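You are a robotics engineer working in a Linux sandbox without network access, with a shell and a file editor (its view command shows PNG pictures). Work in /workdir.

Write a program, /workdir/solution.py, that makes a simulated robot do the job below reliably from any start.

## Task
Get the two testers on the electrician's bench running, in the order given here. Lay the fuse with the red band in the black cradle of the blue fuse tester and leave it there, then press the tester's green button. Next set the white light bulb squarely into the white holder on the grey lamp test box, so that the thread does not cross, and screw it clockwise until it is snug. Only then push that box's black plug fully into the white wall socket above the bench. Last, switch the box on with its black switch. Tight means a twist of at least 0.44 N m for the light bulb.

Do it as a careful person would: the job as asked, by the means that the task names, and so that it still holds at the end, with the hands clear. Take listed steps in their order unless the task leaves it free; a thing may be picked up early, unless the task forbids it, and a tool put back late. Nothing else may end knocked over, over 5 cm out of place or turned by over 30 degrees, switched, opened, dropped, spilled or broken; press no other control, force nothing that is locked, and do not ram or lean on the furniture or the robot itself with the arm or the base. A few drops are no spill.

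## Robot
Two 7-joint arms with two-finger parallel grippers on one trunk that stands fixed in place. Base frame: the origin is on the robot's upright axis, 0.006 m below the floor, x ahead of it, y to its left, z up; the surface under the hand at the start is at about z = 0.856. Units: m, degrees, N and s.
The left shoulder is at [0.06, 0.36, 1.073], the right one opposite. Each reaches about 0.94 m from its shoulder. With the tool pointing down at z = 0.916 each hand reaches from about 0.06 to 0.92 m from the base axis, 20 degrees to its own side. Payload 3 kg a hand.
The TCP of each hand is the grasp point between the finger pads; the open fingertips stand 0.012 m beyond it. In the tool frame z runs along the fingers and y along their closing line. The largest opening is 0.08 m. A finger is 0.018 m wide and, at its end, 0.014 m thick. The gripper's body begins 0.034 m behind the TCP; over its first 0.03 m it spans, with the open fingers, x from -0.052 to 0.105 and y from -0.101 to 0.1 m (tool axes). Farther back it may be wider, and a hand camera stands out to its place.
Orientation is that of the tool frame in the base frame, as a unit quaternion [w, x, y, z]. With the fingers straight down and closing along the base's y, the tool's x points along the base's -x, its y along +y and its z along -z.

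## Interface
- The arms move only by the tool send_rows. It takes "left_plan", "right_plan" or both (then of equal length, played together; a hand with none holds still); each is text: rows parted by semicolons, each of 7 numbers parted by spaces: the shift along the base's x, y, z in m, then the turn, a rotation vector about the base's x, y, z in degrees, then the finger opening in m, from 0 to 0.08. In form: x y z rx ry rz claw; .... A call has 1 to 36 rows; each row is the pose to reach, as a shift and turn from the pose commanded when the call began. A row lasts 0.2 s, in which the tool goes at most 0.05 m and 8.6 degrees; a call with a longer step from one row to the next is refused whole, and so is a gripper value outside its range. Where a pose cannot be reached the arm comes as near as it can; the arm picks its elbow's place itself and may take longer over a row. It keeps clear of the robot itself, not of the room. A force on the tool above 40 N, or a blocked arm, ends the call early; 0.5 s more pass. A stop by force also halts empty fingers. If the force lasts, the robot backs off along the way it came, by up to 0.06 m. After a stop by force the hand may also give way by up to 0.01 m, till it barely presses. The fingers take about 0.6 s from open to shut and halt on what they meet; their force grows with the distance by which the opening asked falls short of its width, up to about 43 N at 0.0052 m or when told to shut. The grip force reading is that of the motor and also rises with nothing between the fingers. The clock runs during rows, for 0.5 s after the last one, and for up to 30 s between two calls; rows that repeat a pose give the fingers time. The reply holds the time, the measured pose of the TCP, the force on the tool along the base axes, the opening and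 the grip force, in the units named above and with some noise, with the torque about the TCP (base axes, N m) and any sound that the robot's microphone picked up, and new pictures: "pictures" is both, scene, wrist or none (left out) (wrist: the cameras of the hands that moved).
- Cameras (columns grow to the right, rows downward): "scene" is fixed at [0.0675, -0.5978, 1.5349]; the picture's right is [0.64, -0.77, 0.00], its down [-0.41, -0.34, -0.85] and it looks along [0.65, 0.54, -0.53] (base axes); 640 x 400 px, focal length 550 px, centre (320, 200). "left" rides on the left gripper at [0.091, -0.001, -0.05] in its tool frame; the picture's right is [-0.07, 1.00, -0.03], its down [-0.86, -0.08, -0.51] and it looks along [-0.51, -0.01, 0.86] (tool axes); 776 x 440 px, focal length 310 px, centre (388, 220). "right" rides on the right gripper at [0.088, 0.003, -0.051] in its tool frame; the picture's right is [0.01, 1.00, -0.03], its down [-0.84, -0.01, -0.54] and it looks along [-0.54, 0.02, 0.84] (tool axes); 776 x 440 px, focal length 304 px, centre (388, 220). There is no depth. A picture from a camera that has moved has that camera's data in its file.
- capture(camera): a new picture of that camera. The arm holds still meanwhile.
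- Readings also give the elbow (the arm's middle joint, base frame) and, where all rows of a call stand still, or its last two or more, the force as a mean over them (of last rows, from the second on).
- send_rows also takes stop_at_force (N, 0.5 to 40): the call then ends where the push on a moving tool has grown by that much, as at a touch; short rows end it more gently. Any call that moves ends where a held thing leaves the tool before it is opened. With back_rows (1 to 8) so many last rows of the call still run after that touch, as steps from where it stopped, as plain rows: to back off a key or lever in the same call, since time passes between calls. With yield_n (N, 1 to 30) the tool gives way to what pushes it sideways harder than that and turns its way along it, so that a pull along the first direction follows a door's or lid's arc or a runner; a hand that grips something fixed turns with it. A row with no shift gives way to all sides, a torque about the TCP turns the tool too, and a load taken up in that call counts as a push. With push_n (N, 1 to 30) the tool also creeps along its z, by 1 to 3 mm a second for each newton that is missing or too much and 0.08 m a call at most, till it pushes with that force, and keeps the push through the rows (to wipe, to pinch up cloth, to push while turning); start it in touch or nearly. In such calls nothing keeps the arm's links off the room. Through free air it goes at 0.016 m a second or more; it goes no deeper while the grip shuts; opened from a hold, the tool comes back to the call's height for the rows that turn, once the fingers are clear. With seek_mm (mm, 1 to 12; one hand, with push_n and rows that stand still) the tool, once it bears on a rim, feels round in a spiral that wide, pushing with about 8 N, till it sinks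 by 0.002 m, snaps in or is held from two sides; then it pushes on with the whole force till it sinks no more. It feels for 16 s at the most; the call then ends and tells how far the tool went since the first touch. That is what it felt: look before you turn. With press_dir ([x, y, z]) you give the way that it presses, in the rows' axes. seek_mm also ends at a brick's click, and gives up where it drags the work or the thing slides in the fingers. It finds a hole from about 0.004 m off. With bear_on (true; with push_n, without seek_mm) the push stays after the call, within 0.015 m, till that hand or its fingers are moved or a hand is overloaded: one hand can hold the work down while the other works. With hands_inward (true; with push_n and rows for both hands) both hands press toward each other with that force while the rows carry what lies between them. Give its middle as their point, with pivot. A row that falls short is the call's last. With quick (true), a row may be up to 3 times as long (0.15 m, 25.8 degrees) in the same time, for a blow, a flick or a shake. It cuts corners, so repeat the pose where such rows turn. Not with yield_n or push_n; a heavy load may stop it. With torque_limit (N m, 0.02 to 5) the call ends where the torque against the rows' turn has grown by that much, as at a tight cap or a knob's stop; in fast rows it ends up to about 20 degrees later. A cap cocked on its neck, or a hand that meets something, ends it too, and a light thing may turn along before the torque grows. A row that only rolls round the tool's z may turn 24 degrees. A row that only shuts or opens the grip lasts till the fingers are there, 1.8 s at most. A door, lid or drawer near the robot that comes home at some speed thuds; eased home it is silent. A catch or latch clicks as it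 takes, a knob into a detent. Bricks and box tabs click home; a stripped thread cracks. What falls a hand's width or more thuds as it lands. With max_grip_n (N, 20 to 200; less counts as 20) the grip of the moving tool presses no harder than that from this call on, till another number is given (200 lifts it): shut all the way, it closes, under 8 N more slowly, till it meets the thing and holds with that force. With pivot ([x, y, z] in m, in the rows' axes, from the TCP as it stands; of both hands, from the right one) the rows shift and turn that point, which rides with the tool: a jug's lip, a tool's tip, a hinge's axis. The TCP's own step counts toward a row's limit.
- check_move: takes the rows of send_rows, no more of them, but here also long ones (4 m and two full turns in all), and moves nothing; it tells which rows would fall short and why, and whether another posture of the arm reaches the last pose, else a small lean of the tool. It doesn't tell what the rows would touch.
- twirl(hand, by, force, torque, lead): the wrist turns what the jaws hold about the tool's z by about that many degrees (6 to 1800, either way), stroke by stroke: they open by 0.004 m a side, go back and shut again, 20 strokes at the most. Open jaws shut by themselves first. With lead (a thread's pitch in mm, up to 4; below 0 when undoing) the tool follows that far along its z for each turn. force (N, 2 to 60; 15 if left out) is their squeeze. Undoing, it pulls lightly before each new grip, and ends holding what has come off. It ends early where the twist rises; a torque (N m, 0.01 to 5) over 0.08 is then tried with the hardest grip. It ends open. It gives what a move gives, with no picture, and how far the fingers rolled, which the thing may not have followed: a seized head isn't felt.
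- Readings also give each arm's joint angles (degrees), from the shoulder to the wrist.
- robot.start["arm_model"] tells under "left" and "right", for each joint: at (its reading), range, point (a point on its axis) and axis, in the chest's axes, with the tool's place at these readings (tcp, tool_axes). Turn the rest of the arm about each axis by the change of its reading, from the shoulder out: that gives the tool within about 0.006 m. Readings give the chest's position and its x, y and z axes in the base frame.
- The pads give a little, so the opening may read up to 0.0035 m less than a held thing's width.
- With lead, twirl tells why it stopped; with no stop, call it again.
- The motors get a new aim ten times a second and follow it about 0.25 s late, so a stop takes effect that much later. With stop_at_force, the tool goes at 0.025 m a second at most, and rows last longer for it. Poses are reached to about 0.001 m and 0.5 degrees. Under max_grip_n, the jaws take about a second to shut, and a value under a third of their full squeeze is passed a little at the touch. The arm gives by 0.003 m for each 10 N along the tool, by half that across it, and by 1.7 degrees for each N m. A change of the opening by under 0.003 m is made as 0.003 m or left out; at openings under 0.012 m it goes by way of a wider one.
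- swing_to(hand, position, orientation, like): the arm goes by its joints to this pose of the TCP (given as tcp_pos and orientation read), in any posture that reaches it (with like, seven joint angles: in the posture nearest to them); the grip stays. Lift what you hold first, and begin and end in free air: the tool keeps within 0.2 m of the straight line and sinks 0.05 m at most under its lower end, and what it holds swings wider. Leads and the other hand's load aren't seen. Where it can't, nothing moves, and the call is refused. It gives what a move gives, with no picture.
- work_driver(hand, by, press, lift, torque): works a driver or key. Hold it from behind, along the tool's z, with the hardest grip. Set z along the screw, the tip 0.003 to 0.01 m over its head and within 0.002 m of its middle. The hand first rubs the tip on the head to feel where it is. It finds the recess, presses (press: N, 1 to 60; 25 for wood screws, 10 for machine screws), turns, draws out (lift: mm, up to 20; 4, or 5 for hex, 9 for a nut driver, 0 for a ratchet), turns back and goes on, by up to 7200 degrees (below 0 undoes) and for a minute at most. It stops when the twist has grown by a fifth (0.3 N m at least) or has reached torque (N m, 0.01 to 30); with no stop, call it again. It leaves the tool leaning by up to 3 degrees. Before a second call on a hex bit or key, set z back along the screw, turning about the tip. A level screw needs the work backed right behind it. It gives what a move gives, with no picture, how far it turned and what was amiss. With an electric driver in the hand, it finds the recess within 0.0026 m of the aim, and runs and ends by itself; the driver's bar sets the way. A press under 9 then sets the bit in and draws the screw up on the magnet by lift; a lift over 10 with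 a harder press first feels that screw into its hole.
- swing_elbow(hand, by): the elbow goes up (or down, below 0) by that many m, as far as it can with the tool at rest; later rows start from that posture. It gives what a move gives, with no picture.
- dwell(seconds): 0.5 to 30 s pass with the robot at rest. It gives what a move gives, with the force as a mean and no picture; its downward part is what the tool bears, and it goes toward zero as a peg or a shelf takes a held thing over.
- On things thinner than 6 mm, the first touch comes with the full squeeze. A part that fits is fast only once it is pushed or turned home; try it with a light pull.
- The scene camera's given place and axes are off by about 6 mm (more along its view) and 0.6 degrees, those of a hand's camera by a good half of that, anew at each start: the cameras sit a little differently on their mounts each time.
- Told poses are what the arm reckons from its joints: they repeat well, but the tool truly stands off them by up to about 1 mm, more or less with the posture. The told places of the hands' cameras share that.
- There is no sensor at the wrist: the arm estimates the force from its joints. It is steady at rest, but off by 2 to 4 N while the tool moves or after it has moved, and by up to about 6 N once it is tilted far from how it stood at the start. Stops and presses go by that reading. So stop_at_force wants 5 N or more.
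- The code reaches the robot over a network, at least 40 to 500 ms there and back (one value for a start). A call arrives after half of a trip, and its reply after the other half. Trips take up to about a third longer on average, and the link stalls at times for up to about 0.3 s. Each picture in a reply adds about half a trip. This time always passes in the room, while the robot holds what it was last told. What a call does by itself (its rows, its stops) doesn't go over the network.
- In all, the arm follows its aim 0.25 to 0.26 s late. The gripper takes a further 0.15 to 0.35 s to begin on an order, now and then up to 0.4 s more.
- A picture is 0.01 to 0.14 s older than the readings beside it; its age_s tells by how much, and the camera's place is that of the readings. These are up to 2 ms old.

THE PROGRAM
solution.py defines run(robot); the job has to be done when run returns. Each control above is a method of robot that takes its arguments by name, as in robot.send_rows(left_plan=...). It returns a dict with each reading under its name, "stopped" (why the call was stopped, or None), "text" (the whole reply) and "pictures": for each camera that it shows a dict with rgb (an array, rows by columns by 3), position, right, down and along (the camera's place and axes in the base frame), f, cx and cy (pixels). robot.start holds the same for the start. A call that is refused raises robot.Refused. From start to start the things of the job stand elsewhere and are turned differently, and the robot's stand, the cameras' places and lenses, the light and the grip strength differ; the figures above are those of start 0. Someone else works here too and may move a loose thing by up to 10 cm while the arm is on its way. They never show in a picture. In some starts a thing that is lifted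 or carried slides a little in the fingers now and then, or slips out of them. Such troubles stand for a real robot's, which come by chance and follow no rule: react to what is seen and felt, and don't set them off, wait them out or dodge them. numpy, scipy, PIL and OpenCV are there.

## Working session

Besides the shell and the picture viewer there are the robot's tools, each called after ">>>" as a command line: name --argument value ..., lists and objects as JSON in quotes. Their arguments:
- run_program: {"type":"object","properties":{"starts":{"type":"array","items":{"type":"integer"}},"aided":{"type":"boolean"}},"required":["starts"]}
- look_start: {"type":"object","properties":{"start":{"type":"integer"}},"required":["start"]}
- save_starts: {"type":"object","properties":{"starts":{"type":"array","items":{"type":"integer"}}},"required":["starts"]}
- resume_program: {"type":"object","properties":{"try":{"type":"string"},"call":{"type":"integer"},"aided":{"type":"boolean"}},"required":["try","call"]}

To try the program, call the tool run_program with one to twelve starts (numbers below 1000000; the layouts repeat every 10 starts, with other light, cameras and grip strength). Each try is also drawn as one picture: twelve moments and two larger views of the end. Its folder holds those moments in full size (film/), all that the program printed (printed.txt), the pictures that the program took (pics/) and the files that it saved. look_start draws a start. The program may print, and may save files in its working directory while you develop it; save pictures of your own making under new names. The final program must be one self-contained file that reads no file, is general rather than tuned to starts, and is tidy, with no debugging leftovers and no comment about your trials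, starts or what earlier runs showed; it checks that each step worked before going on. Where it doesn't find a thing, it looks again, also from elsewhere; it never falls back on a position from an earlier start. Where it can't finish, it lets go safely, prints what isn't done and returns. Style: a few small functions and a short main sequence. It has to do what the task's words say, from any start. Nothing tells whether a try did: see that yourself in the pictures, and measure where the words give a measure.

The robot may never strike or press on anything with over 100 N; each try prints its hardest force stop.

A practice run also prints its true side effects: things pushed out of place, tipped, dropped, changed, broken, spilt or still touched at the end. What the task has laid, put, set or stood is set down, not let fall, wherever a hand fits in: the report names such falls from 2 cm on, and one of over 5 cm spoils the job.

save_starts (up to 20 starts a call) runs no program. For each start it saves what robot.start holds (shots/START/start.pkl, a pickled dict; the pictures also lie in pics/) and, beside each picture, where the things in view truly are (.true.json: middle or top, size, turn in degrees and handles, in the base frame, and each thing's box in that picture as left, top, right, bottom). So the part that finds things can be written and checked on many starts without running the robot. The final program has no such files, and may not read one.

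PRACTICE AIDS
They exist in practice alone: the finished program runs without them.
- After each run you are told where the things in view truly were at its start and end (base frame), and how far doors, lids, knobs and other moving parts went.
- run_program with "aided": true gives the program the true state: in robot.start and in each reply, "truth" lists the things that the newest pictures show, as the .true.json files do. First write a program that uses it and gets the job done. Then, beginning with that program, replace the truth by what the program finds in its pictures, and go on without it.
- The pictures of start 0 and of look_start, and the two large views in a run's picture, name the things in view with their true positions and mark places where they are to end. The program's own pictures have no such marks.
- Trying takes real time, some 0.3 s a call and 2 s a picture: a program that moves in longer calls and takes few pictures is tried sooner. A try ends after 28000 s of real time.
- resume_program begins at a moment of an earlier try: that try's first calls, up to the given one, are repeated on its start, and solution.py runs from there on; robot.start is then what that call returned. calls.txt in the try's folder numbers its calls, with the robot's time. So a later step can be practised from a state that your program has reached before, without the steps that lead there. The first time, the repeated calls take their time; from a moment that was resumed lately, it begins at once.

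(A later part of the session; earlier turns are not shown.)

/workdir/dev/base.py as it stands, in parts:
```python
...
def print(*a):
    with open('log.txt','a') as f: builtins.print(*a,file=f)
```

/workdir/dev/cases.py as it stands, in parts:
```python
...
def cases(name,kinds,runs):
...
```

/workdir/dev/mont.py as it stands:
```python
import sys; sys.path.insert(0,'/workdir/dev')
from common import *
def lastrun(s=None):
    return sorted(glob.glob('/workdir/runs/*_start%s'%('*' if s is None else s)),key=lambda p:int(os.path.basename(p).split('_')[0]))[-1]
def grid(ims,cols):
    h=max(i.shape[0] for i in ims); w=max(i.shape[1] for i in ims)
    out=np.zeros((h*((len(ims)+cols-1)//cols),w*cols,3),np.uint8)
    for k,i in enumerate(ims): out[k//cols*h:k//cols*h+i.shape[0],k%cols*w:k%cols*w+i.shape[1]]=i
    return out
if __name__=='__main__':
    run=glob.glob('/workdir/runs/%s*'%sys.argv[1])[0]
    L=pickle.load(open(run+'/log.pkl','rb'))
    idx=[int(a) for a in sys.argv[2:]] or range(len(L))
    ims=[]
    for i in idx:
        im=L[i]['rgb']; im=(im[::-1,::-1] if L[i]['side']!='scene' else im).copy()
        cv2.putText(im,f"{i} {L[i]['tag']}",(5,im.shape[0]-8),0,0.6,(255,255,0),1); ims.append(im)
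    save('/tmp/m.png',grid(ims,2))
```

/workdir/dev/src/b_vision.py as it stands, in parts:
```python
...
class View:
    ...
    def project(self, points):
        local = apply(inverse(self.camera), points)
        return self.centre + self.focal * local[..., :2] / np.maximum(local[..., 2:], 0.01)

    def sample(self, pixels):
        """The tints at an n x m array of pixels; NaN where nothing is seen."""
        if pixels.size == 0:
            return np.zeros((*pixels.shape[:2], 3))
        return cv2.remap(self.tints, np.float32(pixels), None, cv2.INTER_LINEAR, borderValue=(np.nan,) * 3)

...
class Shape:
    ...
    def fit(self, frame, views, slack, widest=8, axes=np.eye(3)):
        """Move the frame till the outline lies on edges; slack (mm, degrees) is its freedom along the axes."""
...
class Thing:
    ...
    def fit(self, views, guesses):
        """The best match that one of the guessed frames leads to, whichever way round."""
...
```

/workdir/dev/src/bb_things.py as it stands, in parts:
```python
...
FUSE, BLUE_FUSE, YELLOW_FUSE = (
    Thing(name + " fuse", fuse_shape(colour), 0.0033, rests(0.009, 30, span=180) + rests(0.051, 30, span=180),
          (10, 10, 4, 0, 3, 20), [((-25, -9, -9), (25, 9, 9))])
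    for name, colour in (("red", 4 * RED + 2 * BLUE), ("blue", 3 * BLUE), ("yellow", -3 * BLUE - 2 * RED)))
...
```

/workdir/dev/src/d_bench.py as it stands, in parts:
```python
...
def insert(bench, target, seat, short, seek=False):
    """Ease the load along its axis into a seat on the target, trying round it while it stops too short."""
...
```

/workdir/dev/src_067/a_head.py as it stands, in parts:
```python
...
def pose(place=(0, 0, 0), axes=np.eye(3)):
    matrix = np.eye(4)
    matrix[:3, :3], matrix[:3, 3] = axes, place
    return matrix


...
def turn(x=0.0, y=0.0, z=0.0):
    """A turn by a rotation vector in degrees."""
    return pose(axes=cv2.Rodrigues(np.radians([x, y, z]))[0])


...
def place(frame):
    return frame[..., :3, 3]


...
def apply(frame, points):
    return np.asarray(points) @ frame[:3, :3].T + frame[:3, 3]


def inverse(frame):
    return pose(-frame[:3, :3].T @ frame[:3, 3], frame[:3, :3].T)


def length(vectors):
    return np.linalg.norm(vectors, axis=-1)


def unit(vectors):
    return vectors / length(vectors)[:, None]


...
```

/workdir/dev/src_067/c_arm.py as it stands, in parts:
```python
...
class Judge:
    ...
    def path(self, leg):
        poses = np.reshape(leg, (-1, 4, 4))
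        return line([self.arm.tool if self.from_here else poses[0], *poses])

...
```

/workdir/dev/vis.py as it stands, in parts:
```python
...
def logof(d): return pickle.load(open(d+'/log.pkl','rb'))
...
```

```bash
cd /workdir && ls runs/069_start132 | head; cat dev/lg; A='## lay_the' W=170 dev/lg 069_start132 'fit|FAILED|^[!#]' | head -24; echo; A='## plug_in' W=170 dev/lg 069_start138 'fit lamp|FAILED|^[!#]' | tail -20
```

```text
calls.txt
film
film.png
fits.pkl
log.pkl
log.txt
pics
printed.txt
solution.py
#!/bin/bash
# usage: [A=from-pattern] dev/lg RUNPREFIX [grep pattern]
for d in /workdir/runs/$1*; do echo "=== ${d##*/}"; sed -n "/${A:-.}/,\$p" $d/log.txt | grep -E "${2:-^[^.]}" | sed 's/ q \[[^]]*\]//; s/send_rows //; s/  */ /g; s/lamp test //; s/stopped in row.*//; s/stop_at_//; s/, .press_dir.: [^]]*]//; s/head //g; s/ lean /\//g; s/ xz /\//g; s/\[ /[/g; s/ \]/]/g' | cut -c1-${W:-150}; done
=== 069_start132
## lay_the_fuse call 19 cpu 20
#5 [27] fit fuse tester sup 0.79 ev 303 err [0.3 1.4 -1.9] yaw 0 tilt 0.0 (true -90 None)
#6 [33] fit fuse tester sup 0.55 ev 136 err [1.6 0.7 -2.] yaw 1 tilt 0.0 (true -90 None)
#7 [39] fit red fuse sup 0.52 ev 52 err [229.2 -30.5 -2.1] yaw 34 tilt 0.5 (true -167 0)
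#8 [45] fit red fuse sup 0.55 ev 62 err [229.5 -30.9 -1.1] yaw 34 tilt 0.4 (true -167 0)
#9 [45] fit blue fuse sup 0.75 ev 119 err [-0.4 0. -1.2] yaw -146 tilt 1.0 (true -146 0)
#10 [45] fit yellow fuse sup 0.06 ev -10 err [42.2 72.9 1.5] yaw 49 tilt 0.0 (true -94 0)
# chose cost 1.2 -58/10/-0.2 -> 1/10/-0.2 gap 14 26 open 0.060
#11 [48] confirm red fuse sup 0.59 ev 36 err [229.6 -30.5 -1.] yaw 34 tilt 0.4 (true -167 0)
#12 [52] held red fuse sup 0.36 ev 5 err [229.4 -30.9 10.3] yaw 34 tilt 0.7 (true -167 0)
# slide [-0.8 -0.3 0.6] [0.1 -0.1 -0.1] w 0.0492
# chose cost 0.0 2/10/-0.2 -> 2/10/-0.2 gap 28 open 0.059
#13 [56] held red fuse sup 0.28 ev -6 err [160.4 145.8 68.4] yaw 91 tilt 0.2 (true -167 0)
# slide [-0. 0.5 1.4] [-0. -0.1 0.1] w 0.0492
#14 [57] held red fuse sup 0.29 ev -5 err [160.8 145.7 68.2] yaw 91 tilt 0.2 (true -167 0)
# slide [-0.4 -0.2 0.3] [-0.1 -0. 0.] w 0.0492
#15 [57] confirm fuse tester sup 0.61 ev 47 err [-0.1 0. -1.7] yaw 0 tilt 0.0 (true -90 None)
!59 l t 108.7 [0.524, 0.1577, 0.9247] F [0.2, -1.0, 2.3] M [-0.03, 0.0, 0.18] w 0.0492 {'force': 6} 
#16 [68] fit red fuse sup 0.55 ev 63 err [159.8 142.9 41.2] yaw 90 tilt 1.4 (true -167 0)
#17 [68] fit blue fuse sup 0.71 ev 109 err [-0.1 -0.1 -1.] yaw 90 tilt 1.2 (true -91 0)
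#18 [68] fit yellow fuse sup 0.30 ev -13 err [168.4 146.1 34.7] yaw 16 tilt 3.7 (true -94 0)
## press_the_button call 68 cpu 32
# chose cost 0.0 31/0/-0.0 -> 31/0/-0.0 gap 40 open 0.000

# slide [-0.3 -0. 0.2] [0.1 0.2 -0.2] w 0.0362
#42 [202] confirm wall socket sup 0.61 ev 15 err [-0.3 0.1 -1.2] yaw -2 tilt 0.0 (true -92 90)
!204 r t 433.6 [0.8763, -0.4642, 1.0011] F [2.1, -1.4, -0.1] M [-0.08, -0.01, 0.25] w 0.0357 {'force': 6} 
!205 r t 441.5 [0.8813, -0.4651, 1.0013] F [-1.5, -3.0, 1.9] M [-0.09, 0.13, 0.27] w 0.0356 {'push_n': 12, 'seek_mm': 6} 
#43 [206] held plug sup 0.50 ev 16 err [0.5 0.6 -0.8] yaw -91 tilt 88.8 (true -93 92)
# slide [-0.3 0.1 -0.5] [0.3 1.9 -0.3] w 0.0356
!207 r t 448.3 [0.8877, -0.4657, 1.0021] F [-31.0, -0.1, 2.5] M [-0.05, -0.08, 0.69] w 0.0357 {'push_n': 30} snap 
#44 [216] fit plug sup 0.71 ev 151 err [-0.8 0.5 -1.8] yaw -91 tilt 90.2 (true -92 90)
#45 [216] fit plug sup 0.71 ev 151 err [-0.8 0.5 -1.8] yaw -91 tilt 90.3 (true -92 90)
## switch_on call 216 cpu 75
# glows False 48 2.31 0.077
# glows False 48 2.35 0.093
#46 [231] fit box sup 0.43 ev 45 err [-1. 0.1 -2.] yaw 7 tilt 0.0 (true 7 0)
#47 [237] fit box sup 0.46 ev 56 err [-0.2 0.1 -4.5] yaw 8 tilt 0.0 (true 7 0)
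#48 [242] fit box sup 0.42 ev 42 err [-0.9 0.1 -1.9] yaw 7 tilt 0.0 (true 7 0)
#49 [248] fit box sup 0.43 ev 49 err [-2.6 0.9 -4.4] yaw 7 tilt 0.0 (true 7 0)
#50 [257] fit box sup 0.64 ev 150 err [0.8 -0.9 -6.2] yaw 8 tilt 0.0 (true 7 0)
#51 [266] fit box sup 0.44 ev 51 err [-1.1 0.2 -2.2] yaw 7 tilt 0.0 (true 7 0)
#! FAILED the box is nowhere to be seen
## switch_on call 266 cpu 90
```

```bash
cd /workdir && cat dev/src/b_vision.py dev/src/bb_things.py
```

```text
# ---------------------------------------------------------------- vision

LIGHT, RED, BLUE = np.eye(3)
FINGER_TIP = lattice((-0.009, 0, -0.012), (0.009, 0.014, 0.012))
FINGER_ROOT = lattice((-0.01, 0.008, -0.04), (0.01, 0.026, -0.02))


def fingers(opening, shape):
    one = shape + (0, opening / 2, 0)
    return [one, one * (1, -1, 1)]


def blur(picture, width):
    return cv2.GaussianBlur(picture, (0, 0), width)


class View:
    """A picture as three tints: brightness, red against green, and blue against yellow."""

    def __init__(self, picture, camera):
        self.camera, self.focal = camera, picture["f"]
        self.centre = np.array([picture["cx"], picture["cy"]]) - 0.5
        red, green, blue = np.moveaxis(picture["rgb"] / np.median(picture["rgb"][::4, ::4], axis=(0, 1)), 2, 0)
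        light = (red + green + blue) / 3
        colours = np.dstack([red - green, blue - (red + green) / 2]) / (light[..., None] + 0.15)
        self.tints = np.float32(np.dstack([blur(2 * np.sqrt(light), 0.6), blur(colours, 1)]))

    def project(self, points):
        local = apply(inverse(self.camera), points)
        return self.centre + self.focal * local[..., :2] / np.maximum(local[..., 2:], 0.01)

    def sample(self, pixels):
        """The tints at an n x m array of pixels; NaN where nothing is seen."""
        if pixels.size == 0:
            return np.zeros((*pixels.shape[:2], 3))
        return cv2.remap(self.tints, np.float32(pixels), None, cv2.INTER_LINEAR, borderValue=(np.nan,) * 3)

    def glows(self, middle):
        """Whether the glass round a place is bright and without any shading."""
        light = self.sample(self.project(middle + lathe([(0.014, -0.005), (0.014, 0.012)]))[None])[0] @ LIGHT
        light = light[np.isfinite(light)]
        return len(light) > 20 and light.mean() > 2.3 and light.std() < 0.01 * light.mean()

    def hide(self, points):
        cv2.fillConvexPoly(self.tints, cv2.convexHull(np.int32(self.project(points))), (np.nan,) * 3)


def part(points, tint, spacing=0.002, bare=lambda normal: True, shiny=False):
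    """Samples along the edges of a convex part that stands out from its surround by the tint, if shiny either way.

    A sample holds its place, the edge's direction, the normals of the faces on either side
    (zero for a face that isn't bare), the tint, a weight and whether it is shiny.
    """
    hull, samples = ConvexHull(points), []
    normals = np.array([normal * bare(normal) for normal in hull.equations[:, :3]])
    for face, corner in product(np.flatnonzero(normals.any(1)), range(3)):
        inner, start, end = points[np.roll(hull.simplices[face], -corner)]
        normal, beyond = normals[face], normals[hull.neighbors[face, corner]]
        if normal @ beyond < 0.9999:
            along = (end - start) * np.sign(np.cross(end - start, normal) @ (start - inner))
            count = int(length(along) / spacing) + 1
            samples += [np.r_[start + (end - start) * (n + 0.5) / count, along, normal, beyond, tint,
                              length(along) / spacing / count, shiny] for n in range(count)]
    return np.array(samples)


class Match(namedtuple("Match", "evidence support frame")):
    """A fitted frame, with the sum and the share of its outline that lies on edges; true if convincing."""

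    def __bool__(self):
        return bool(self.support > 0.45 and self.evidence > 12)

    def score(self):
        return self.support + self.evidence / 200


def best_of(matches):
    return max(matches, key=lambda match: match.evidence)


class Shape:
    """A thing's looks: its parts, and the convex body that hides those behind it (if plain, also those before it)."""

    def __init__(self, body, main, *parts, plain=False):
        self.planes = ConvexHull(body).equations + (0, 0, 0, 0.0005)
        self.main, self.samples, self.plain = main, np.vstack([main, *parts]), plain

    def outline(self, eye, samples):
        """Those samples that show on an outline from a place, and the directions out of it."""
        sight = eye - samples[:, :3]
        front, beyond = (np.einsum("ij,ij->i", samples[:, n:n + 3], sight) > 0 for n in (6, 9))
        samples = samples[front & ~beyond]
        start, end = (points @ self.planes[:, :3].T + self.planes[:, 3] for points in (samples[:, :3], eye))
        crossing = start / (start - end + 1e-12)
        enters = np.where(start > end, crossing, -1 if self.plain else 0).max(1)
        samples = samples[enters >= np.where(start > end, 1, crossing).min(1)]
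        outward = np.cross(unit(samples[:, :3] - eye), unit(samples[:, 3:6]))
        samples[:, 15] *= np.minimum(1, 1.25 * length(outward))  # an edge that is seen end on tells little
        return samples, unit(outward)

    def edges(self, frame, view, reach):
        """Look for edges up to reach pixels beside the outline.

        Gives for each sample: how its outline moves with the six freedoms of the frame,
        the edge's offset, the edge's strength (0 to 1) and the sample's weight.
        """
        camera = inverse(frame) @ view.camera
        samples, outward = self.outline(place(camera), self.samples)
        points, rays = samples[:, :3], samples[:, :3] - place(camera)
        outward /= length(outward @ camera[:3, :2])[:, None]
        motion = outward * (view.focal / (rays @ camera[:3, 2]))[:, None]
        steps = np.arange(-reach - 1.5, reach + 1.6, 0.5)
        pixels = view.project(apply(frame, points))[:, None] + steps[:, None] * (outward @ camera[:3, :2])[:, None]
        profiles = np.sum(view.sample(pixels) * samples[:, None, 12:15], 2)
        seen = np.isfinite(profiles[:, np.abs(steps) <= 2]).all(1)
        drops = profiles[seen, :-4] - profiles[seen, 4:]
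        drops = np.where(samples[seen, 16:], np.abs(drops), drops)
        before, drop, after, steps = drops[:, :-2], drops[:, 1:-1], drops[:, 2:], steps[3:-3]
        peaks = np.where((drop > before) & (drop >= after), np.maximum(drop, 0), 0)
        offsets = steps + np.where(peaks > 0, (after - before) / (8 * drop - 4 * before - 4 * after + 1e-6), 0)
        best = np.arange(len(drop)), np.argmax(np.tanh(peaks / 2) / (1 + (steps / reach) ** 2), 1)
        motion = np.c_[motion, np.cross(points, motion)]
        return motion[seen], offsets[best], np.minimum(peaks[best], 1), samples[seen, 15]

    def fit(self, frame, views, slack, widest=8, axes=np.eye(3)):
        """Move the frame till the outline lies on edges; slack (mm, degrees) is its freedom along the axes."""
        modes, moved = np.kron(np.eye(2), axes) * np.r_[np.divide(slack[:3], 1000), np.radians(slack[3:])], np.zeros(6)
        for reach in np.geomspace(max(widest, 8), 2, 7).round():
            motion, offsets, strengths, weights = map(
                np.concatenate, zip(*(self.edges(frame, view, reach) for view in views)))
            motion, step = motion @ modes, np.zeros(6)
            for scale in (reach, reach / 2, reach / 3):
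                trust = weights * strengths / (1 + ((offsets - motion @ step) / scale) ** 2) ** 2 / 2
                step = np.linalg.solve((motion.T * trust) @ motion + np.eye(6), (motion.T * trust) @ offsets - moved)
            moved, step = moved + step, modes @ step
            frame = frame @ shift(*step[:3]) @ turn(*np.degrees(step[3:]))
        agreement = weights @ (strengths / (1 + offsets ** 4))
        return Match(agreement - 0.35 * weights.sum(), agreement / (weights.sum() + 10), frame)


@dataclass(eq=False)
class Thing:
    name: str
    shape: Shape
    grain: float  # the step of a search for it
    rests: list  # the heights and turns in which it may lie
    slack: tuple  # how far it may be off such a rest, in mm and degrees
    bulk: list  # the corners of blocks that enclose it, in mm
    lookalike: float = 0  # the score that other things may reach with its shape

    def surface(self):
        return balls(np.vstack([lattice(*MM * np.array(corners), 0.03) for corners in self.bulk]))

    def contrast(self, frame, view, offsets):
        """How well the main part stands out from its surround, with the frame shifted by each offset."""
        samples, outward = self.shape.outline(place(inverse(frame) @ view.camera), self.shape.main)
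        if len(samples) == 0:
            return np.zeros(len(offsets))
        spread = np.searchsorted(np.cumsum(samples[:, 15]), np.linspace(0, 0.95, 20) * samples[:, 15].sum())
        inside, outside = (view.sample(view.project(offsets[:, None] + apply(frame, probes[spread])))
                           for probes in (samples[:, :3] + way * self.grain * outward for way in (-1, 1)))
        steps = np.tanh((inside - outside) @ samples[0, 12:15] / 2)
        return np.where(np.isfinite(steps), steps, 0.3).mean(1)

    def guesses(self, views, ground, low, high):
        """The likeliest frames within a rectangle on the ground frame."""
        offsets = lattice((-0.06, -0.06, 0), (0.06, 0.06, 0), self.grain)
        for height, turned in self.rests:
            frames = [ground @ pose(middle) @ turned for middle in lattice((*low, height), (*high, height), 0.115)]
            scores = np.array([sum(self.contrast(frame, view, offsets) for view in views) for frame in frames])
            for tile in np.argsort(-scores.max(1))[:2 + len(frames) // 20]:
                yield pose(offsets[scores[tile].argmax()]) @ frames[tile]

    def fit(self, views, guesses):
        """The best match that one of the guessed frames leads to, whichever way round."""
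        matches = []
        for frame in guesses:
            scale = max(view.focal / length(place(frame - view.camera)) for view in views)
            matches.append(self.shape.fit(frame, views, self.slack, 1.5 * self.grain * scale))
        frames = [match.frame for match in sorted(matches, key=lambda match: -match.evidence)[:4]]
        frames += [frames[0] @ turn(z=yaw) for yaw in (90, 180, 270)]
        return best_of(self.shape.fit(frame, views, self.slack) for frame in frames)

    def fit_in_hand(self, view, tool, grip, play):
        """The match between the fingers: as gripped, give or take some degrees of play, unless it clearly has moved."""
        def likelihood(match):
            slide, pivot = difference(tool, match.frame @ grip)
            return match.score() - 10 * length(slide) - length(pivot) / 130

        fit = partial(self.shape.fit, views=[view], axes=grip[:3, :3])
        changes = product(lattice((-0.007, 0, -0.007), (0.007, 0, 0.007), 0.007), range(-28, 29, 14))
        stayed = best_of(fit(tool @ inverse(grip), slack=(1.1, 0.7, 1.1, 0.7, play, 0.7), widest=n) for n in (8, 20))
        moved = max((fit(tool @ pose(slide) @ turn(y=pivot) @ inverse(grip), slack=(4, 1.5, 4, 3, 5, 3), widest=20)
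                     for slide, pivot in changes), key=likelihood)
        return moved if likelihood(moved) > 1.3 * likelihood(stayed) + 0.07 else stayed


# ---------------------------------------------------------------- the things (sizes in mm)

MM = 0.001
UPRIGHT = np.eye(4)
ALL_WAYS_UP = Rotation.create_group("I").as_matrix()


def rod(radius, start, end, frame=UPRIGHT, sides=24):
    return MM * apply(frame, lathe([(radius, start), (radius, end)], sides))


def slab(low, high):
    return lattice(MM * np.array(low), MM * np.array(high))


def pads_shape():
    profile = ((-8, -5.4), (10.2, -5.4), (10.2, 9), (0, 12), (-8, 11.5))
    pads = fingers(0.08, MM * np.array([(x, y, z) for y in (0, 8.4) for x, z in profile]))
    return Shape(pads[0], *(part(pad, -8 * LIGHT) for pad in pads))


def fuse_shape(colour):
    def side(normal):
        return abs(normal[0]) < 0.5

    band, white, core = (rod(radius, -end, end, turn(y=90), 8) for radius, end in ((9.4, 3.2), (9.1, 14.9), (9, 23)))
    whole = MM * apply(turn(y=90), lathe([(7.8, -25), (9.3, -23), (9.3, 23), (7.8, 25)], 8))
    return Shape(core, part(band, colour, 0.001, side), part(white, 8 * LIGHT, 0.003, side),
                 part(whole, 25 * BLUE, 0.003))


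def tester_shape():
    case = MM * rounded((-124, -19, -50), (33, 111, -9), 8)
    brass = (slab((-101.5, y, -5.5), (-68.5, y + 17.7, -5.3)) for y in (17.15, 57.15))
    return Shape(case, part(case, 4 * BLUE, 0.005), part(rod(9, -6, -1, shift(-1.5)), -5 * RED - 2 * BLUE),
                 part(slab((-15, 24, -8), (15, 94.4, -7.8)), 4 * LIGHT),
                 *(part(contact, 3 * LIGHT - 3 * BLUE) for contact in brass))


def bulb_shape():
    glass = MM * lathe([(14, -55.5), (29.5, -19.9), (30.2, -0.9), (21.5, 18.2), (9.5, 25)])
    return Shape(glass, part(glass, 6 * LIGHT + 12 * BLUE), part(rod(13, -79.5, -55.5), -10 * LIGHT))


def box_shape():
    case = MM * rounded((-60, -70, -95), (140, 70, -25), 6.5)
    return Shape(case, part(case, 30 * BLUE, 0.006), part(rod(20, -25, 0), 10 * LIGHT),
                 part(rod(15.1, -0.2, 0), -6 * LIGHT), part(slab((79.4, -71, -75), (100.6, -70, -45)), -10 * LIGHT))


def plug_shape():
    body, outlet = MM * rounded((-18, -20, -12), (18, 20, 12), 6.4), shift(z=1.8) @ turn(x=90)
    pins = (MM * apply(shift(x), lathe([(2.35, -12), (2.35, -29), (1, -31)])) for x in (-9.5, 9.5))
    return Shape(body, part(body, -8 * LIGHT), part(rod(5.25, 20, 34.3, outlet), -8 * LIGHT, 0.001),
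                 part(rod(3, 34.3, 42, outlet), -8 * LIGHT, bare=lambda normal: abs(normal[1]) < 0.5),
                 *(part(pin, 8 * LIGHT + 12 * BLUE, bare=lambda normal: normal[2] < 0.5, shiny=True) for pin in pins),
                 plain=True)


def socket_shape():
    plate = slab((0, -41.5, -41.5), (6.9, 41.5, 41.5))
    holes = (rod(2.75, 0, 0.3, shift(y=y, z=-0.4) @ turn(y=90)) for y in (-9.5, 9.5))
    return Shape(plate, part(plate, 8 * LIGHT, 0.004), part(rod(24.1, 0, 0.3, turn(y=90)), 8 * LIGHT, 0.006),
                 *(part(hole, -5 * LIGHT, 0.0006) for hole in holes))


def rests(height, step, tilt=UPRIGHT, span=360):
    return [(height, turn(z=yaw) @ tilt) for yaw in range(0, span, step)]


PADS = pads_shape()
SOCKET = Thing("wall socket", socket_shape(), 0.015, [(0.17, turn(z=yaw)) for yaw in (-10, 0, 10)],
               (30, 30, 15, 0, 0, 10), [((0, -42, -42), (42, 42, 42))])
FUSE, BLUE_FUSE, YELLOW_FUSE = (
    Thing(name + " fuse", fuse_shape(colour), 0.0033, rests(0.009, 30, span=180) + rests(0.051, 30, span=180),
          (10, 10, 4, 0, 3, 20), [((-25, -9, -9), (25, 9, 9))])
    for name, colour in (("red", 4 * RED + 2 * BLUE), ("blue", 3 * BLUE), ("yellow", -3 * BLUE - 2 * RED)))
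TESTER = Thing("fuse tester", tester_shape(), 0.015, rests(0.05, 20), (10, 10, 3, 0, 0, 20),
               [((-125, -20, -50), (35, 112, -9)), ((-108, 11, -9), (-62, 81, 1)), ((-10, -10, -9), (10, 10, 0))])
BULB = Thing("bulb", bulb_shape(), 0.008,
             rests(0.08, 360) + rests(0.153, 360) + rests(0.033, 30, turn(x=80)) + rests(0.103, 30, turn(x=80)),
             (10, 10, 10, 10, 10, 0),
             [((-18, -18, 10), (18, 18, 25)), ((-27, -27, -40), (27, 27, 10)), ((-13, -13, -80), (13, 13, -40))])
BOX = Thing("lamp test box", box_shape(), 0.015, rests(0.095, 15), (10, 10, 3, 0, 0, 20),
            [((-60, -70, -95), (140, 70, -25)), ((-19, -19, -25), (19, 19, 0))])
PLUG = Thing("plug", plug_shape(), 0.007,
             [rest for tilt in (0, 35, -30, -60) for rest in rests(0.031 - abs(tilt) / 8000, 30, turn(x=tilt))]
             + rests(0.17, 360, turn(y=-90) @ turn(z=-90)),
             (10, 10, 3, 10, 10, 20), [((-17, -19, -12), (17, 19, 12)), ((-12, -2, -31), (12, 2, -12))], 0.86)

CRADLE = shift(-0.085, 0.046, 0.001) @ turn(z=90)  # the fuse's place, from the tester's button
HOLDER = shift(z=0.06)  # the bulb's place before it is turned, from the holder's mouth
SWITCH = shift(0.09, -0.07, -0.06)  # the lever's pivot, from the holder's mouth
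CORD = (0.16, 0, -0.07)  # where the cord leaves the box, from the holder's mouth
SLEEVE = (0, -0.05, 0)  # where the cord leaves the plug
CORD_LENGTH = 0.255  # as far as the cord surely reaches between its stiff ends
PLUGGED = shift(-0.012) @ turn(y=-90) @ turn(z=-90)  # the plug's place with its cord down, from the socket
```

```bash
cd /workdir && cat dev/fits.py | head -40; python3 dev/fits.py 069_start132 7 8 2>&1 | tail -3 | cut -c1-200
```

```text
"""python3 dev/fits.py RUN_startN fit.. [RUN_startN fit..] -> /tmp/m.png"""
import sys; sys.path.insert(0,'/workdir/dev')
from vis import *
TH={t.name:t for t in globals().values() if isinstance(t,Thing)}; ims=[]
for a in sys.argv[1:]:
    if 'start' in a: d=sorted(glob.glob('/workdir/runs/%s*'%a))[0]; L=logof(d); F=pickle.load(open(d+'/fits.pkl','rb')); continue
    kind,n,fr,V=F[int(a)]
    for k,c in V:
        v=View(L[k],c); v.rgb=L[k]['rgb']; ims.append(overlay(v,TH[n].shape,fr,380,1.15 if n in('fuse tester','lamp test box') else 1.5,0.7,f'#{a} p{k} {kind} {n}'))
save('/tmp/m.png',grid(ims,min(4,len(ims))))
```

View /tmp/m.png

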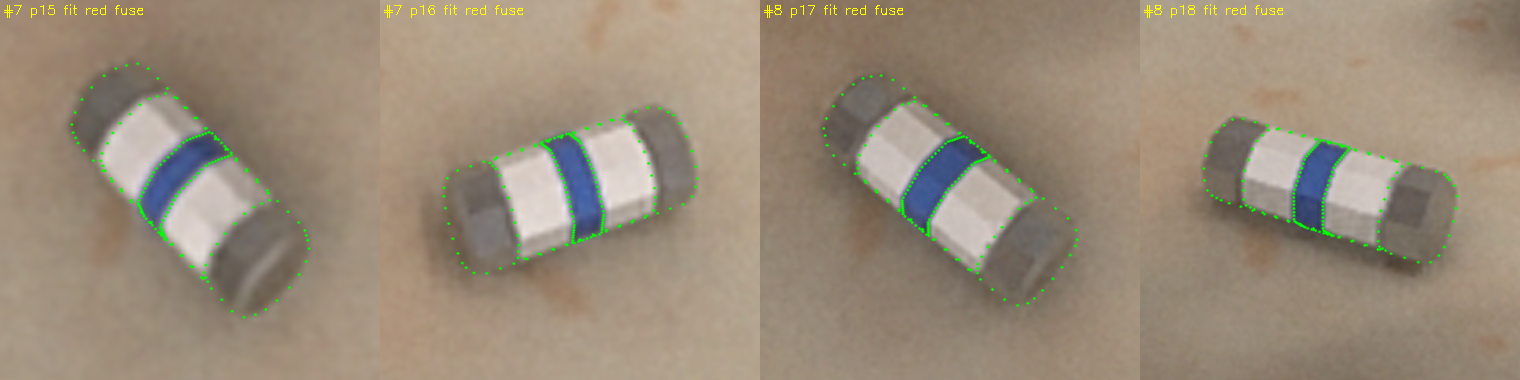

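```bash
cd /workdir && cat dev/vis.py | head -60; cat dev/at.py; cat dev/t_fit.py | head -40
```

```text
import sys; sys.path.insert(0,'/workdir/dev')
from ba import *
from mont import grid
for _f in sorted(glob.glob('/workdir/dev/src/b*.py')): exec(open(_f).read())
RUNS=sorted(glob.glob('/workdir/runs/015*'))
def logof(d): return pickle.load(open(d+'/log.pkl','rb'))
def errof(d,side):
    x=pickle.load(open(d+'/err.pkl','rb'))[side]; return shift(*x[:3]/1000)@turn(*x[3:6])
def viewof(p,E,hide=True):
    v=View(p,cam(p)@E); v.rgb=p['rgb']; v.tool=toolof(p); w=p['reply'][p['side']+'_gripper_width']
    if hide:
        for f in fingers(w-0.002,np.vstack([FINGER_TIP*1.15,FINGER_ROOT*1.15])): v.hide(apply(v.tool,f))
    return v
def overlay(v,shape,frame,size=380,pad=1.3,gamma=0.7,txt='',draw=True):
    s=shape.outline(place(inverse(frame)@v.camera),shape.samples)[0]; px=v.project(apply(frame,s[:,:3]))
    c=(px.min(0)+px.max(0))/2; h=max((px.max(0)-px.min(0)).max()/2*pad,12); k=size/(2*h)
    M=np.array([[-k,0,size/2+k*c[0]],[0,-k,size/2+k*c[1]]])
    im=cv2.warpAffine((255*(v.rgb/255)**gamma).astype(np.uint8),M,(size,size),flags=cv2.INTER_CUBIC)
    if draw:
        for q in px@M[:,:2].T+M[:,2]: cv2.circle(im,tuple(int(a) for a in np.clip(q*16,-1e6,1e6)),12,(0,255,0),-1,cv2.LINE_AA,4)
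    cv2.putText(im,txt,(3,14),0,0.45,(255,255,0),1)
    return im
def diff(A,B):
    D=inverse(A)@B; return np.r_[place(D)*1000,Rotation.from_matrix(D[:3,:3]).as_rotvec(degrees=True)]
def quality(S,frames,cases,sig=1.0):
    a=b=0
    for F,(T,V) in zip(frames,cases):
        for v in V:
            _,o,s,w=S.edges(F,v,3); a+=w@(s/(1+(o/sig)**2)); b+=w.sum()
    return a/b
def tune(make,P,cases,slack,free=None,steps=(1,1,0.5,0.5,0.25,0.25,0.1),gauge=(1,1,1,0,0,0)):
    """coordinate descent on shape parameters P (mm); cases = [(true frame, views)]"""
    P=dict(P); frames=[T for T,V in cases]
    for it,st in enumerate(steps):
        sig=2 if it==0 else 1 if st>0.3 else 0.7
        best=quality(make(**P),frames,cases,sig)
        for k in free or list(P):
            for sg in(1,-1):
                moved=False
                for _ in range(6):
                    Q=dict(P); Q[k]=round(P[k]+sg*st,3); q=quality(make(**Q),frames,cases,sig)
                    if q<=best: break
                    P,best,moved=Q,q,True
                if moved: break
        S=make(**P); M=[S.fit(T,V,slack) for T,V in cases]; D=np.array([diff(T,m.frame) for m,(T,V) in zip(M,cases)])
        g=np.median(D,0)*gauge; frames=[m.frame@shift(*-g[:3]/1000)@turn(*-g[3:]) for m in M]
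    print(round(best,3),P,'\n med',np.median(D,0).round(2),'sd',D.std(0).round(2),'support',np.round([m.support for m in M],2))
    return P,M
_pad=np.array([(x,y,z) for y in(0,8.4) for x,z in((-8,-5.4),(10.2,-5.4),(10.2,9),(0,12),(-8,11.5))])/1000
_f=fingers(0.08,_pad); PADS_=Shape(_f[0],*(part(q,-8*LIGHT,0.001) for q in _f))
_cache={}
def calib(d,side,useba=True,L=None):
    if (d,side,useba) not in _cache:
        P=[p for p in L or logof(d) if p['side']==side][:2]; E=errof(d,side) if useba else np.eye(4)
        V=[viewof(p,E,False) for p in P]
        for v in V: v.camera=inverse(v.tool)@v.camera
        m=PADS_.fit(np.eye(4),V,(10,10,10,.1,0,.1) if useba else (10,10,10,.4,0,.4),25)
        if m.support<0.4: print("pad support",d,side,m.support)
        _cache[d,side,useba]=E@inverse(V[0].camera)@inverse(m.frame)@V[0].camera
    return _cache[d,side,useba]
"""python3 dev/at.py RUN call.. [RUN call..] -> /tmp/m.png: the pictures taken at these calls"""
import sys,pickle,cv2,numpy as np
out=[]
for a in sys.argv[1:]:
    if '_' in a: L=pickle.load(open(f'/workdir/runs/{a}/log.pkl','rb')); continue
    p=min(L,key=lambda p:abs(int(p['tag'].split()[0])-int(a))); im=cv2.resize(p['rgb'][...,::-1],(388,220),interpolation=cv2.INTER_AREA)
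    out.append(cv2.putText(im,p['tag'].split()[0],(4,16),0,.5,(0,255,255)))
out+=[out[0]*0]*(-len(out)%3); cv2.imwrite('/tmp/m.png',np.vstack([np.hstack(out[i:i+3]) for i in range(0,len(out),3)]))
"""python3 dev/t_fit.py SRCDIR runs.. : refit the recorded fits; supports, scores and errors"""
import sys; sys.path.insert(0,'/workdir/dev')
import cases as CS
from cases import *
for f in sorted(glob.glob('/workdir/dev/%s/[ab]*.py'%sys.argv[1])): exec(open(f).read())
for th,off in ((PLUG,-.0095),(BULB,-.0265),(FUSE,0),(BOX,None),(TESTER,None),(SOCKET,None)):
    R=[]; W=[]
    for c in CS.cases(th.name,['fit'],sys.argv[2:]):
        m=th.fit(c.views,[c.frame]); near=length(place(c.views[0].camera-c.frame))<.32
        e=1000*(length(apply(m.frame,(0,0,off))-c.t['centre']) if off is not None else length(place(m.frame-c.frame)))
        t=abs(angle(m.frame[:3,2],(0,0,1))-c.t.get('tilt',0)) if off is not None else 0
        (R if e<20 else W).append((near,m.support,m.evidence,m.score(),e,t))
    R=np.array(R)
    for near in(0,1):
        X=R[R[:,0]==near]
        if len(X): print(th.name,'near' if near else 'far',len(X),'sup',np.percentile(X[:,1],[0,5,50]).round(2),'ev',np.percentile(X[:,2],[0,5,50]).round(),'score',np.percentile(X[:,3],[0,5,50]).round(2),'err',np.percentile(X[:,4],[50,90,100]).round(1),'tilt',np.percentile(X[:,5],[50,90,100]).round(1))
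    if W: print('   wrong',[(round(w[1],2),round(w[3],2)) for w in np.array(W).tolist() if w[1]>.4],flush=True)
```

```bash
cd /workdir && cat dev/cases.py | head -50; python3 - <<'E' 2>&1 | tail -5 | cut -c1-200
import sys; sys.path.insert(0,'dev')
from vis import *
L=logof('runs/069_start132')
cv2.imwrite('/tmp/m.png',np.hstack([L[k]['rgb'][...,::-1] for k in (15,16)]))
print(L[15].keys())
E
```

```text
"""recorded fits of the runs, with the truth at that time"""
import sys; sys.path.insert(0,'/workdir/dev')
import os; os.environ['OMP_NUM_THREADS']=os.environ['OPENBLAS_NUM_THREADS']='1'
from vis import *
NAME={'red fuse':'red fuse','blue fuse':'blue fuse','yellow fuse':'yellow fuse','bulb':'light bulb','plug':'lamp test box plug','lamp test box':'lamp test box','fuse tester':'fuse cradle','wall socket':'lamp test box socket'}
class C: pass
def cases(name,kinds,runs):
    for d in sorted(sum((glob.glob('/workdir/runs/%s*'%r) for r in runs),[])):
        if not os.path.exists(d+'/fits.pkl'): continue
        L=logof(d)
        for i,(kind,n,fr,V) in enumerate(pickle.load(open(d+'/fits.pkl','rb'))):
            if n!=name or kind not in kinds: continue
            c=C(); c.id='%s#%d'%(d.split('/')[-1].replace('_start','_'),i); c.kind=kind; c.frame=fr; c.views=[]
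            for k,cm in V:
                p=L[k]; v=View(p,cm); v.rgb=p['rgb']; v.tool=toolof(p); v.width=p['reply'][p['side']+'_gripper_width']
                for f in fingers(v.width-0.001,1.1*np.vstack([FINGER_TIP,FINGER_ROOT])): v.hide(apply(v.tool,f))
                c.views.append(v)
            T=L[V[-1][0]]['truth']; c.t=T.get(NAME[name]); c.T=T
            t=L[-1]['truth'].get('lamp test box socket')
            if t is None or c.t is None: continue
            c.ground=pose(t['centre'])@turn(z=t['yaw']+90)@shift(-.011,0,-.17)
            yield c
dict_keys(['position', 'right', 'down', 'along', 'f', 'cx', 'cy', 'age_s', 'rgb', 'side', 'tag', 'truth', 'reply'])
```

View /tmp/m.png

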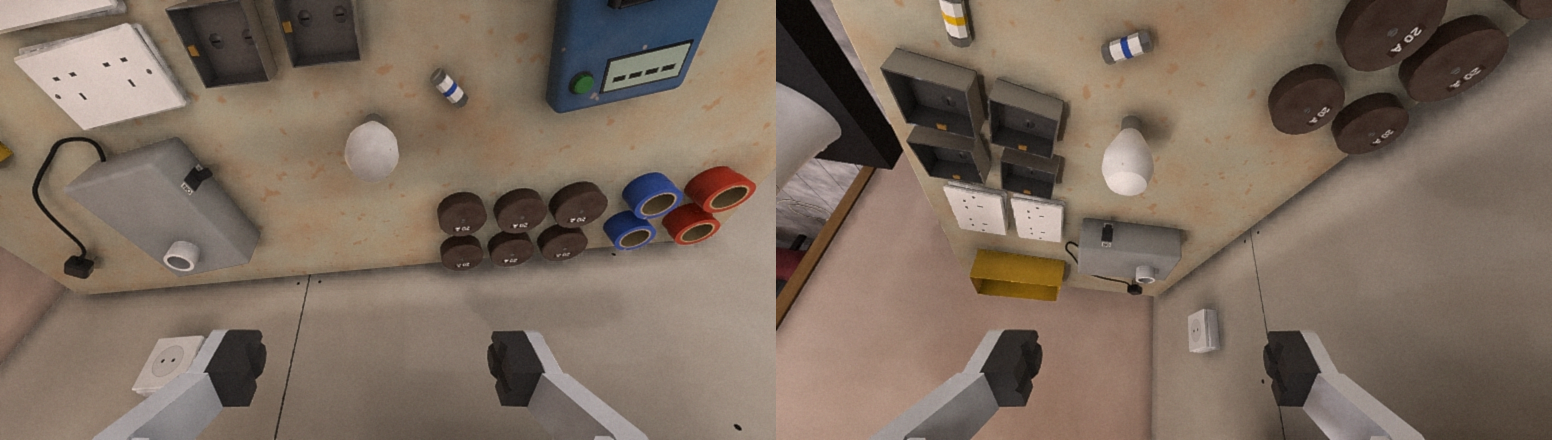

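```bash
cd /workdir && cat > dev/bandset.py <<'E'
"""collect views of each fuse at its true place -> /tmp/bands.pkl"""
import sys; sys.path.insert(0,'/workdir/dev')
from cases import *
out=[]
for c in cases('red fuse',['fit'],sys.argv[1:]):
    for n,t in c.T.items():
        if n.endswith('fuse'):
            fr=pose(t['centre'])@turn(z=t['yaw'])
            vs=[v for v in c.views if np.all((v.project(place(fr))>30)&(v.project(place(fr))<(746,410)))]
            if vs:
                th={'red':FUSE,'blue':BLUE_FUSE,'yellow':YELLOW_FUSE}[n.split()[0]]
                m=th.fit(vs,[fr])
                if m and length(place(m.frame-fr))<.006:
                    for v in vs:
                        eye=unit(place(inverse(m.frame)@v.camera)*(0,1,1))*.009
                        s=v.sample(v.project(apply(m.frame,eye+np.outer((0,.009,-.009),(1,0,0))))[None])[0]
                        out.append((n,c.id,s))
pickle.dump(out,open('/tmp/bands.pkl','wb'))
for n in('red fuse','blue fuse','yellow fuse'):
    S=np.array([s for k,i,s in out if k==n]); S=S[np.isfinite(S).all((1,2))]
    print(n,len(S)); print(' band',np.percentile(S[:,0],[0,3,50,97,100],axis=0).T.round(2).tolist()); print(' step',np.percentile(S[:,0]-S[:,1:].mean(1),[0,3,50,97,100],axis=0).T.round(2).tolist())
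E
python3 dev/bandset.py 064 066 069 2>&1 | tail -12 | cut -c1-220
```

```text
Traceback (most recent call last):
  File "/workdir/dev/bandset.py", line 15, in <module>
    eye=unit(place(inverse(m.frame)@v.camera)*(0,1,1))*.009
        ~~~~^^^^^^^^^^^^^^^^^^^^^^^^^^^^^^^^^^^^^^^^^^
  File "<string>", line 71, in unit
IndexError: invalid index to scalar variable.
```

```bash
cd /workdir && cat dev/src/a_head.py; sed -i 's/eye=unit(place(inverse(m.frame)@v.camera)\*(0,1,1))\*.009/eye=unit(place(inverse(m.frame)@v.camera)[None]*(0,1,1))[0]*.009/' dev/bandset.py; python3 dev/bandset.py 064 066 069 2>&1 | tail -12 | cut -c1-220
```

```text
"""Test a fuse, then fit a bulb into the lamp test box, plug the box in and switch it on.

Poses are 4 x 4 matrices in the base frame. Things are found by fitting their outlines
to the hand cameras' pictures; moves are chosen against a simple model of the room.
"""
from collections import defaultdict, namedtuple
from contextlib import suppress
from copy import copy
from dataclasses import dataclass, replace
from functools import cache, partial, reduce
from itertools import cycle, islice, product
from operator import itemgetter, mul

import cv2
import numpy as np
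from scipy.spatial import ConvexHull
from scipy.spatial.transform import Rotation


class Failed(Exception):
    """An attempt at a step did not work."""


class Blocked(Failed):
    """No clear way was found for a move."""


# ---------------------------------------------------------------- geometry

def pose(place=(0, 0, 0), axes=np.eye(3)):
    matrix = np.eye(4)
    matrix[:3, :3], matrix[:3, 3] = axes, place
    return matrix


def shift(x=0.0, y=0.0, z=0.0):
    return pose((x, y, z))


def turn(x=0.0, y=0.0, z=0.0):
    """A turn by a rotation vector in degrees."""
    return pose(axes=cv2.Rodrigues(np.radians([x, y, z]))[0])


def lean(heading, pitch=0.0, roll=0.0):
    """The tool pointing down, its fingers raised by pitch toward the heading."""
    return turn(z=heading) @ turn(y=180 - pitch) @ turn(z=roll)


def place(frame):
    return frame[..., :3, 3]


def heading(vector):
    return np.degrees(np.arctan2(vector[1], vector[0]))


def apply(frame, points):
    return np.asarray(points) @ frame[:3, :3].T + frame[:3, 3]


def inverse(frame):
    return pose(-frame[:3, :3].T @ frame[:3, 3], frame[:3, :3].T)


def length(vectors):
    return np.linalg.norm(vectors, axis=-1)


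def unit(vectors):
    return vectors / length(vectors)[:, None]


def angle(one, other):
    return np.degrees(np.arctan2(length(np.cross(one, other)), np.dot(one, other)))


def difference(start, end):
    """The shift and the rotation vector (degrees) that lead from start to end."""
    return place(end - start), np.degrees(cv2.Rodrigues(end[:3, :3] @ start[:3, :3].T)[0][:, 0])


def line(poses, step=0.03, degrees=8.0):
    """Closely spaced poses along straight lines through the given ones, the first left out."""
    path = []
    for start, end in zip(poses, poses[1:]):
        move, spin = difference(start, end)
        count = int(max(length(move) / step, length(spin) / degrees)) + 1
        path += [pose(place(start) + part * move, (turn(*part * spin) @ start)[:3, :3])
                 for part in np.arange(1, count + 1) / count]
    return path


def lattice(low, high, spacing=1.0):
    """Points that fill a block, its corners among them."""
    axes = [np.linspace(a, b, int(np.ceil((b - a) / spacing)) + 1) for a, b in zip(low, high)]
    return np.stack(np.meshgrid(*axes), -1).reshape(-1, 3)


def lathe(profile, sides=24):
    """Points on a body of revolution about z, from (radius, height) pairs."""
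    angles = (np.arange(sides) + 0.5) * 2 * np.pi / sides
    return np.array([(r * np.cos(a), r * np.sin(a), z) for r, z in profile for a in angles])


def rounded(low, high, radius):
    """Points on the corners of a block with rounded edges."""
    middle, half = np.add(low, high) / 2, np.subtract(high, low) / 2
    octant = lattice((0, 0, 0), (1, 1, 1), 2)[1:]
    corner = half - radius + radius * octant / length(octant)[:, None]
    return np.vstack([middle + signs * corner for signs in product((-1, 1), repeat=3)])


red fuse 153
 band [[1.19, 1.26, 1.46, 1.67, 1.95], [0.47, 0.8, 1.05, 1.21, 1.25], [-0.92, -0.84, -0.57, -0.38, -0.21]]
 step [[-1.08, -1.05, -0.97, -0.84, -0.77], [0.53, 0.85, 1.09, 1.27, 1.3], [-1.04, -0.95, -0.69, -0.5, -0.31]]
blue fuse 122
 band [[1.44, 1.48, 1.66, 1.85, 2.04], [-0.41, -0.39, -0.26, -0.09, -0.05], [0.21, 0.33, 0.87, 1.07, 1.09]]
 step [[-1.07, -1.0, -0.89, -0.73, -0.43], [-0.35, -0.31, -0.21, -0.04, 0.0], [0.11, 0.21, 0.74, 0.91, 0.93]]
yellow fuse 84
 band [[1.49, 1.73, 1.99, 2.28, 2.32], [0.07, 0.11, 0.21, 0.33, 0.36], [-1.29, -1.2, -0.98, -0.48, -0.31]]
 step [[-0.7, -0.68, -0.6, -0.5, -0.45], [0.12, 0.18, 0.28, 0.4, 0.41], [-1.45, -1.37, -1.11, -0.56, -0.38]]
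```

```bash
cd /workdir && grep -E 'fit lamp|confirm lamp' runs/069_start138/log.txt | cut -c1-120 | head -8; python3 dev/fits.py 069_start138 46 47 50 2>&1 | tail -3 | cut -c1-200
```

```text
#1 [10] fit lamp test box sup 0.75 ev 307 err [-4.5  3.4 -2.8] yaw 8 tilt 0.0 (true 8 0)
#29 [116] fit lamp test box sup 0.72 ev 189 err [-1.4  0.9 -1.6] yaw 8 tilt 0.0 (true 8 0)
#35 [135] confirm lamp test box sup 0.81 ev 86 err [-2.3  1.2  0.3] yaw 8 tilt 0.0 (true 8 0)
#46 [231] fit lamp test box sup 0.43 ev 45 err [-1.   0.1 -2. ] yaw 7 tilt 0.0 (true 7 0)
#47 [237] fit lamp test box sup 0.46 ev 56 err [-0.2  0.1 -4.5] yaw 8 tilt 0.0 (true 7 0)
#48 [242] fit lamp test box sup 0.42 ev 42 err [-0.9  0.1 -1.9] yaw 7 tilt 0.0 (true 7 0)
#49 [248] fit lamp test box sup 0.43 ev 49 err [-2.6  0.9 -4.4] yaw 7 tilt 0.0 (true 7 0)
#50 [257] fit lamp test box sup 0.64 ev 150 err [ 0.8 -0.9 -6.2] yaw 8 tilt 0.0 (true 7 0)
```

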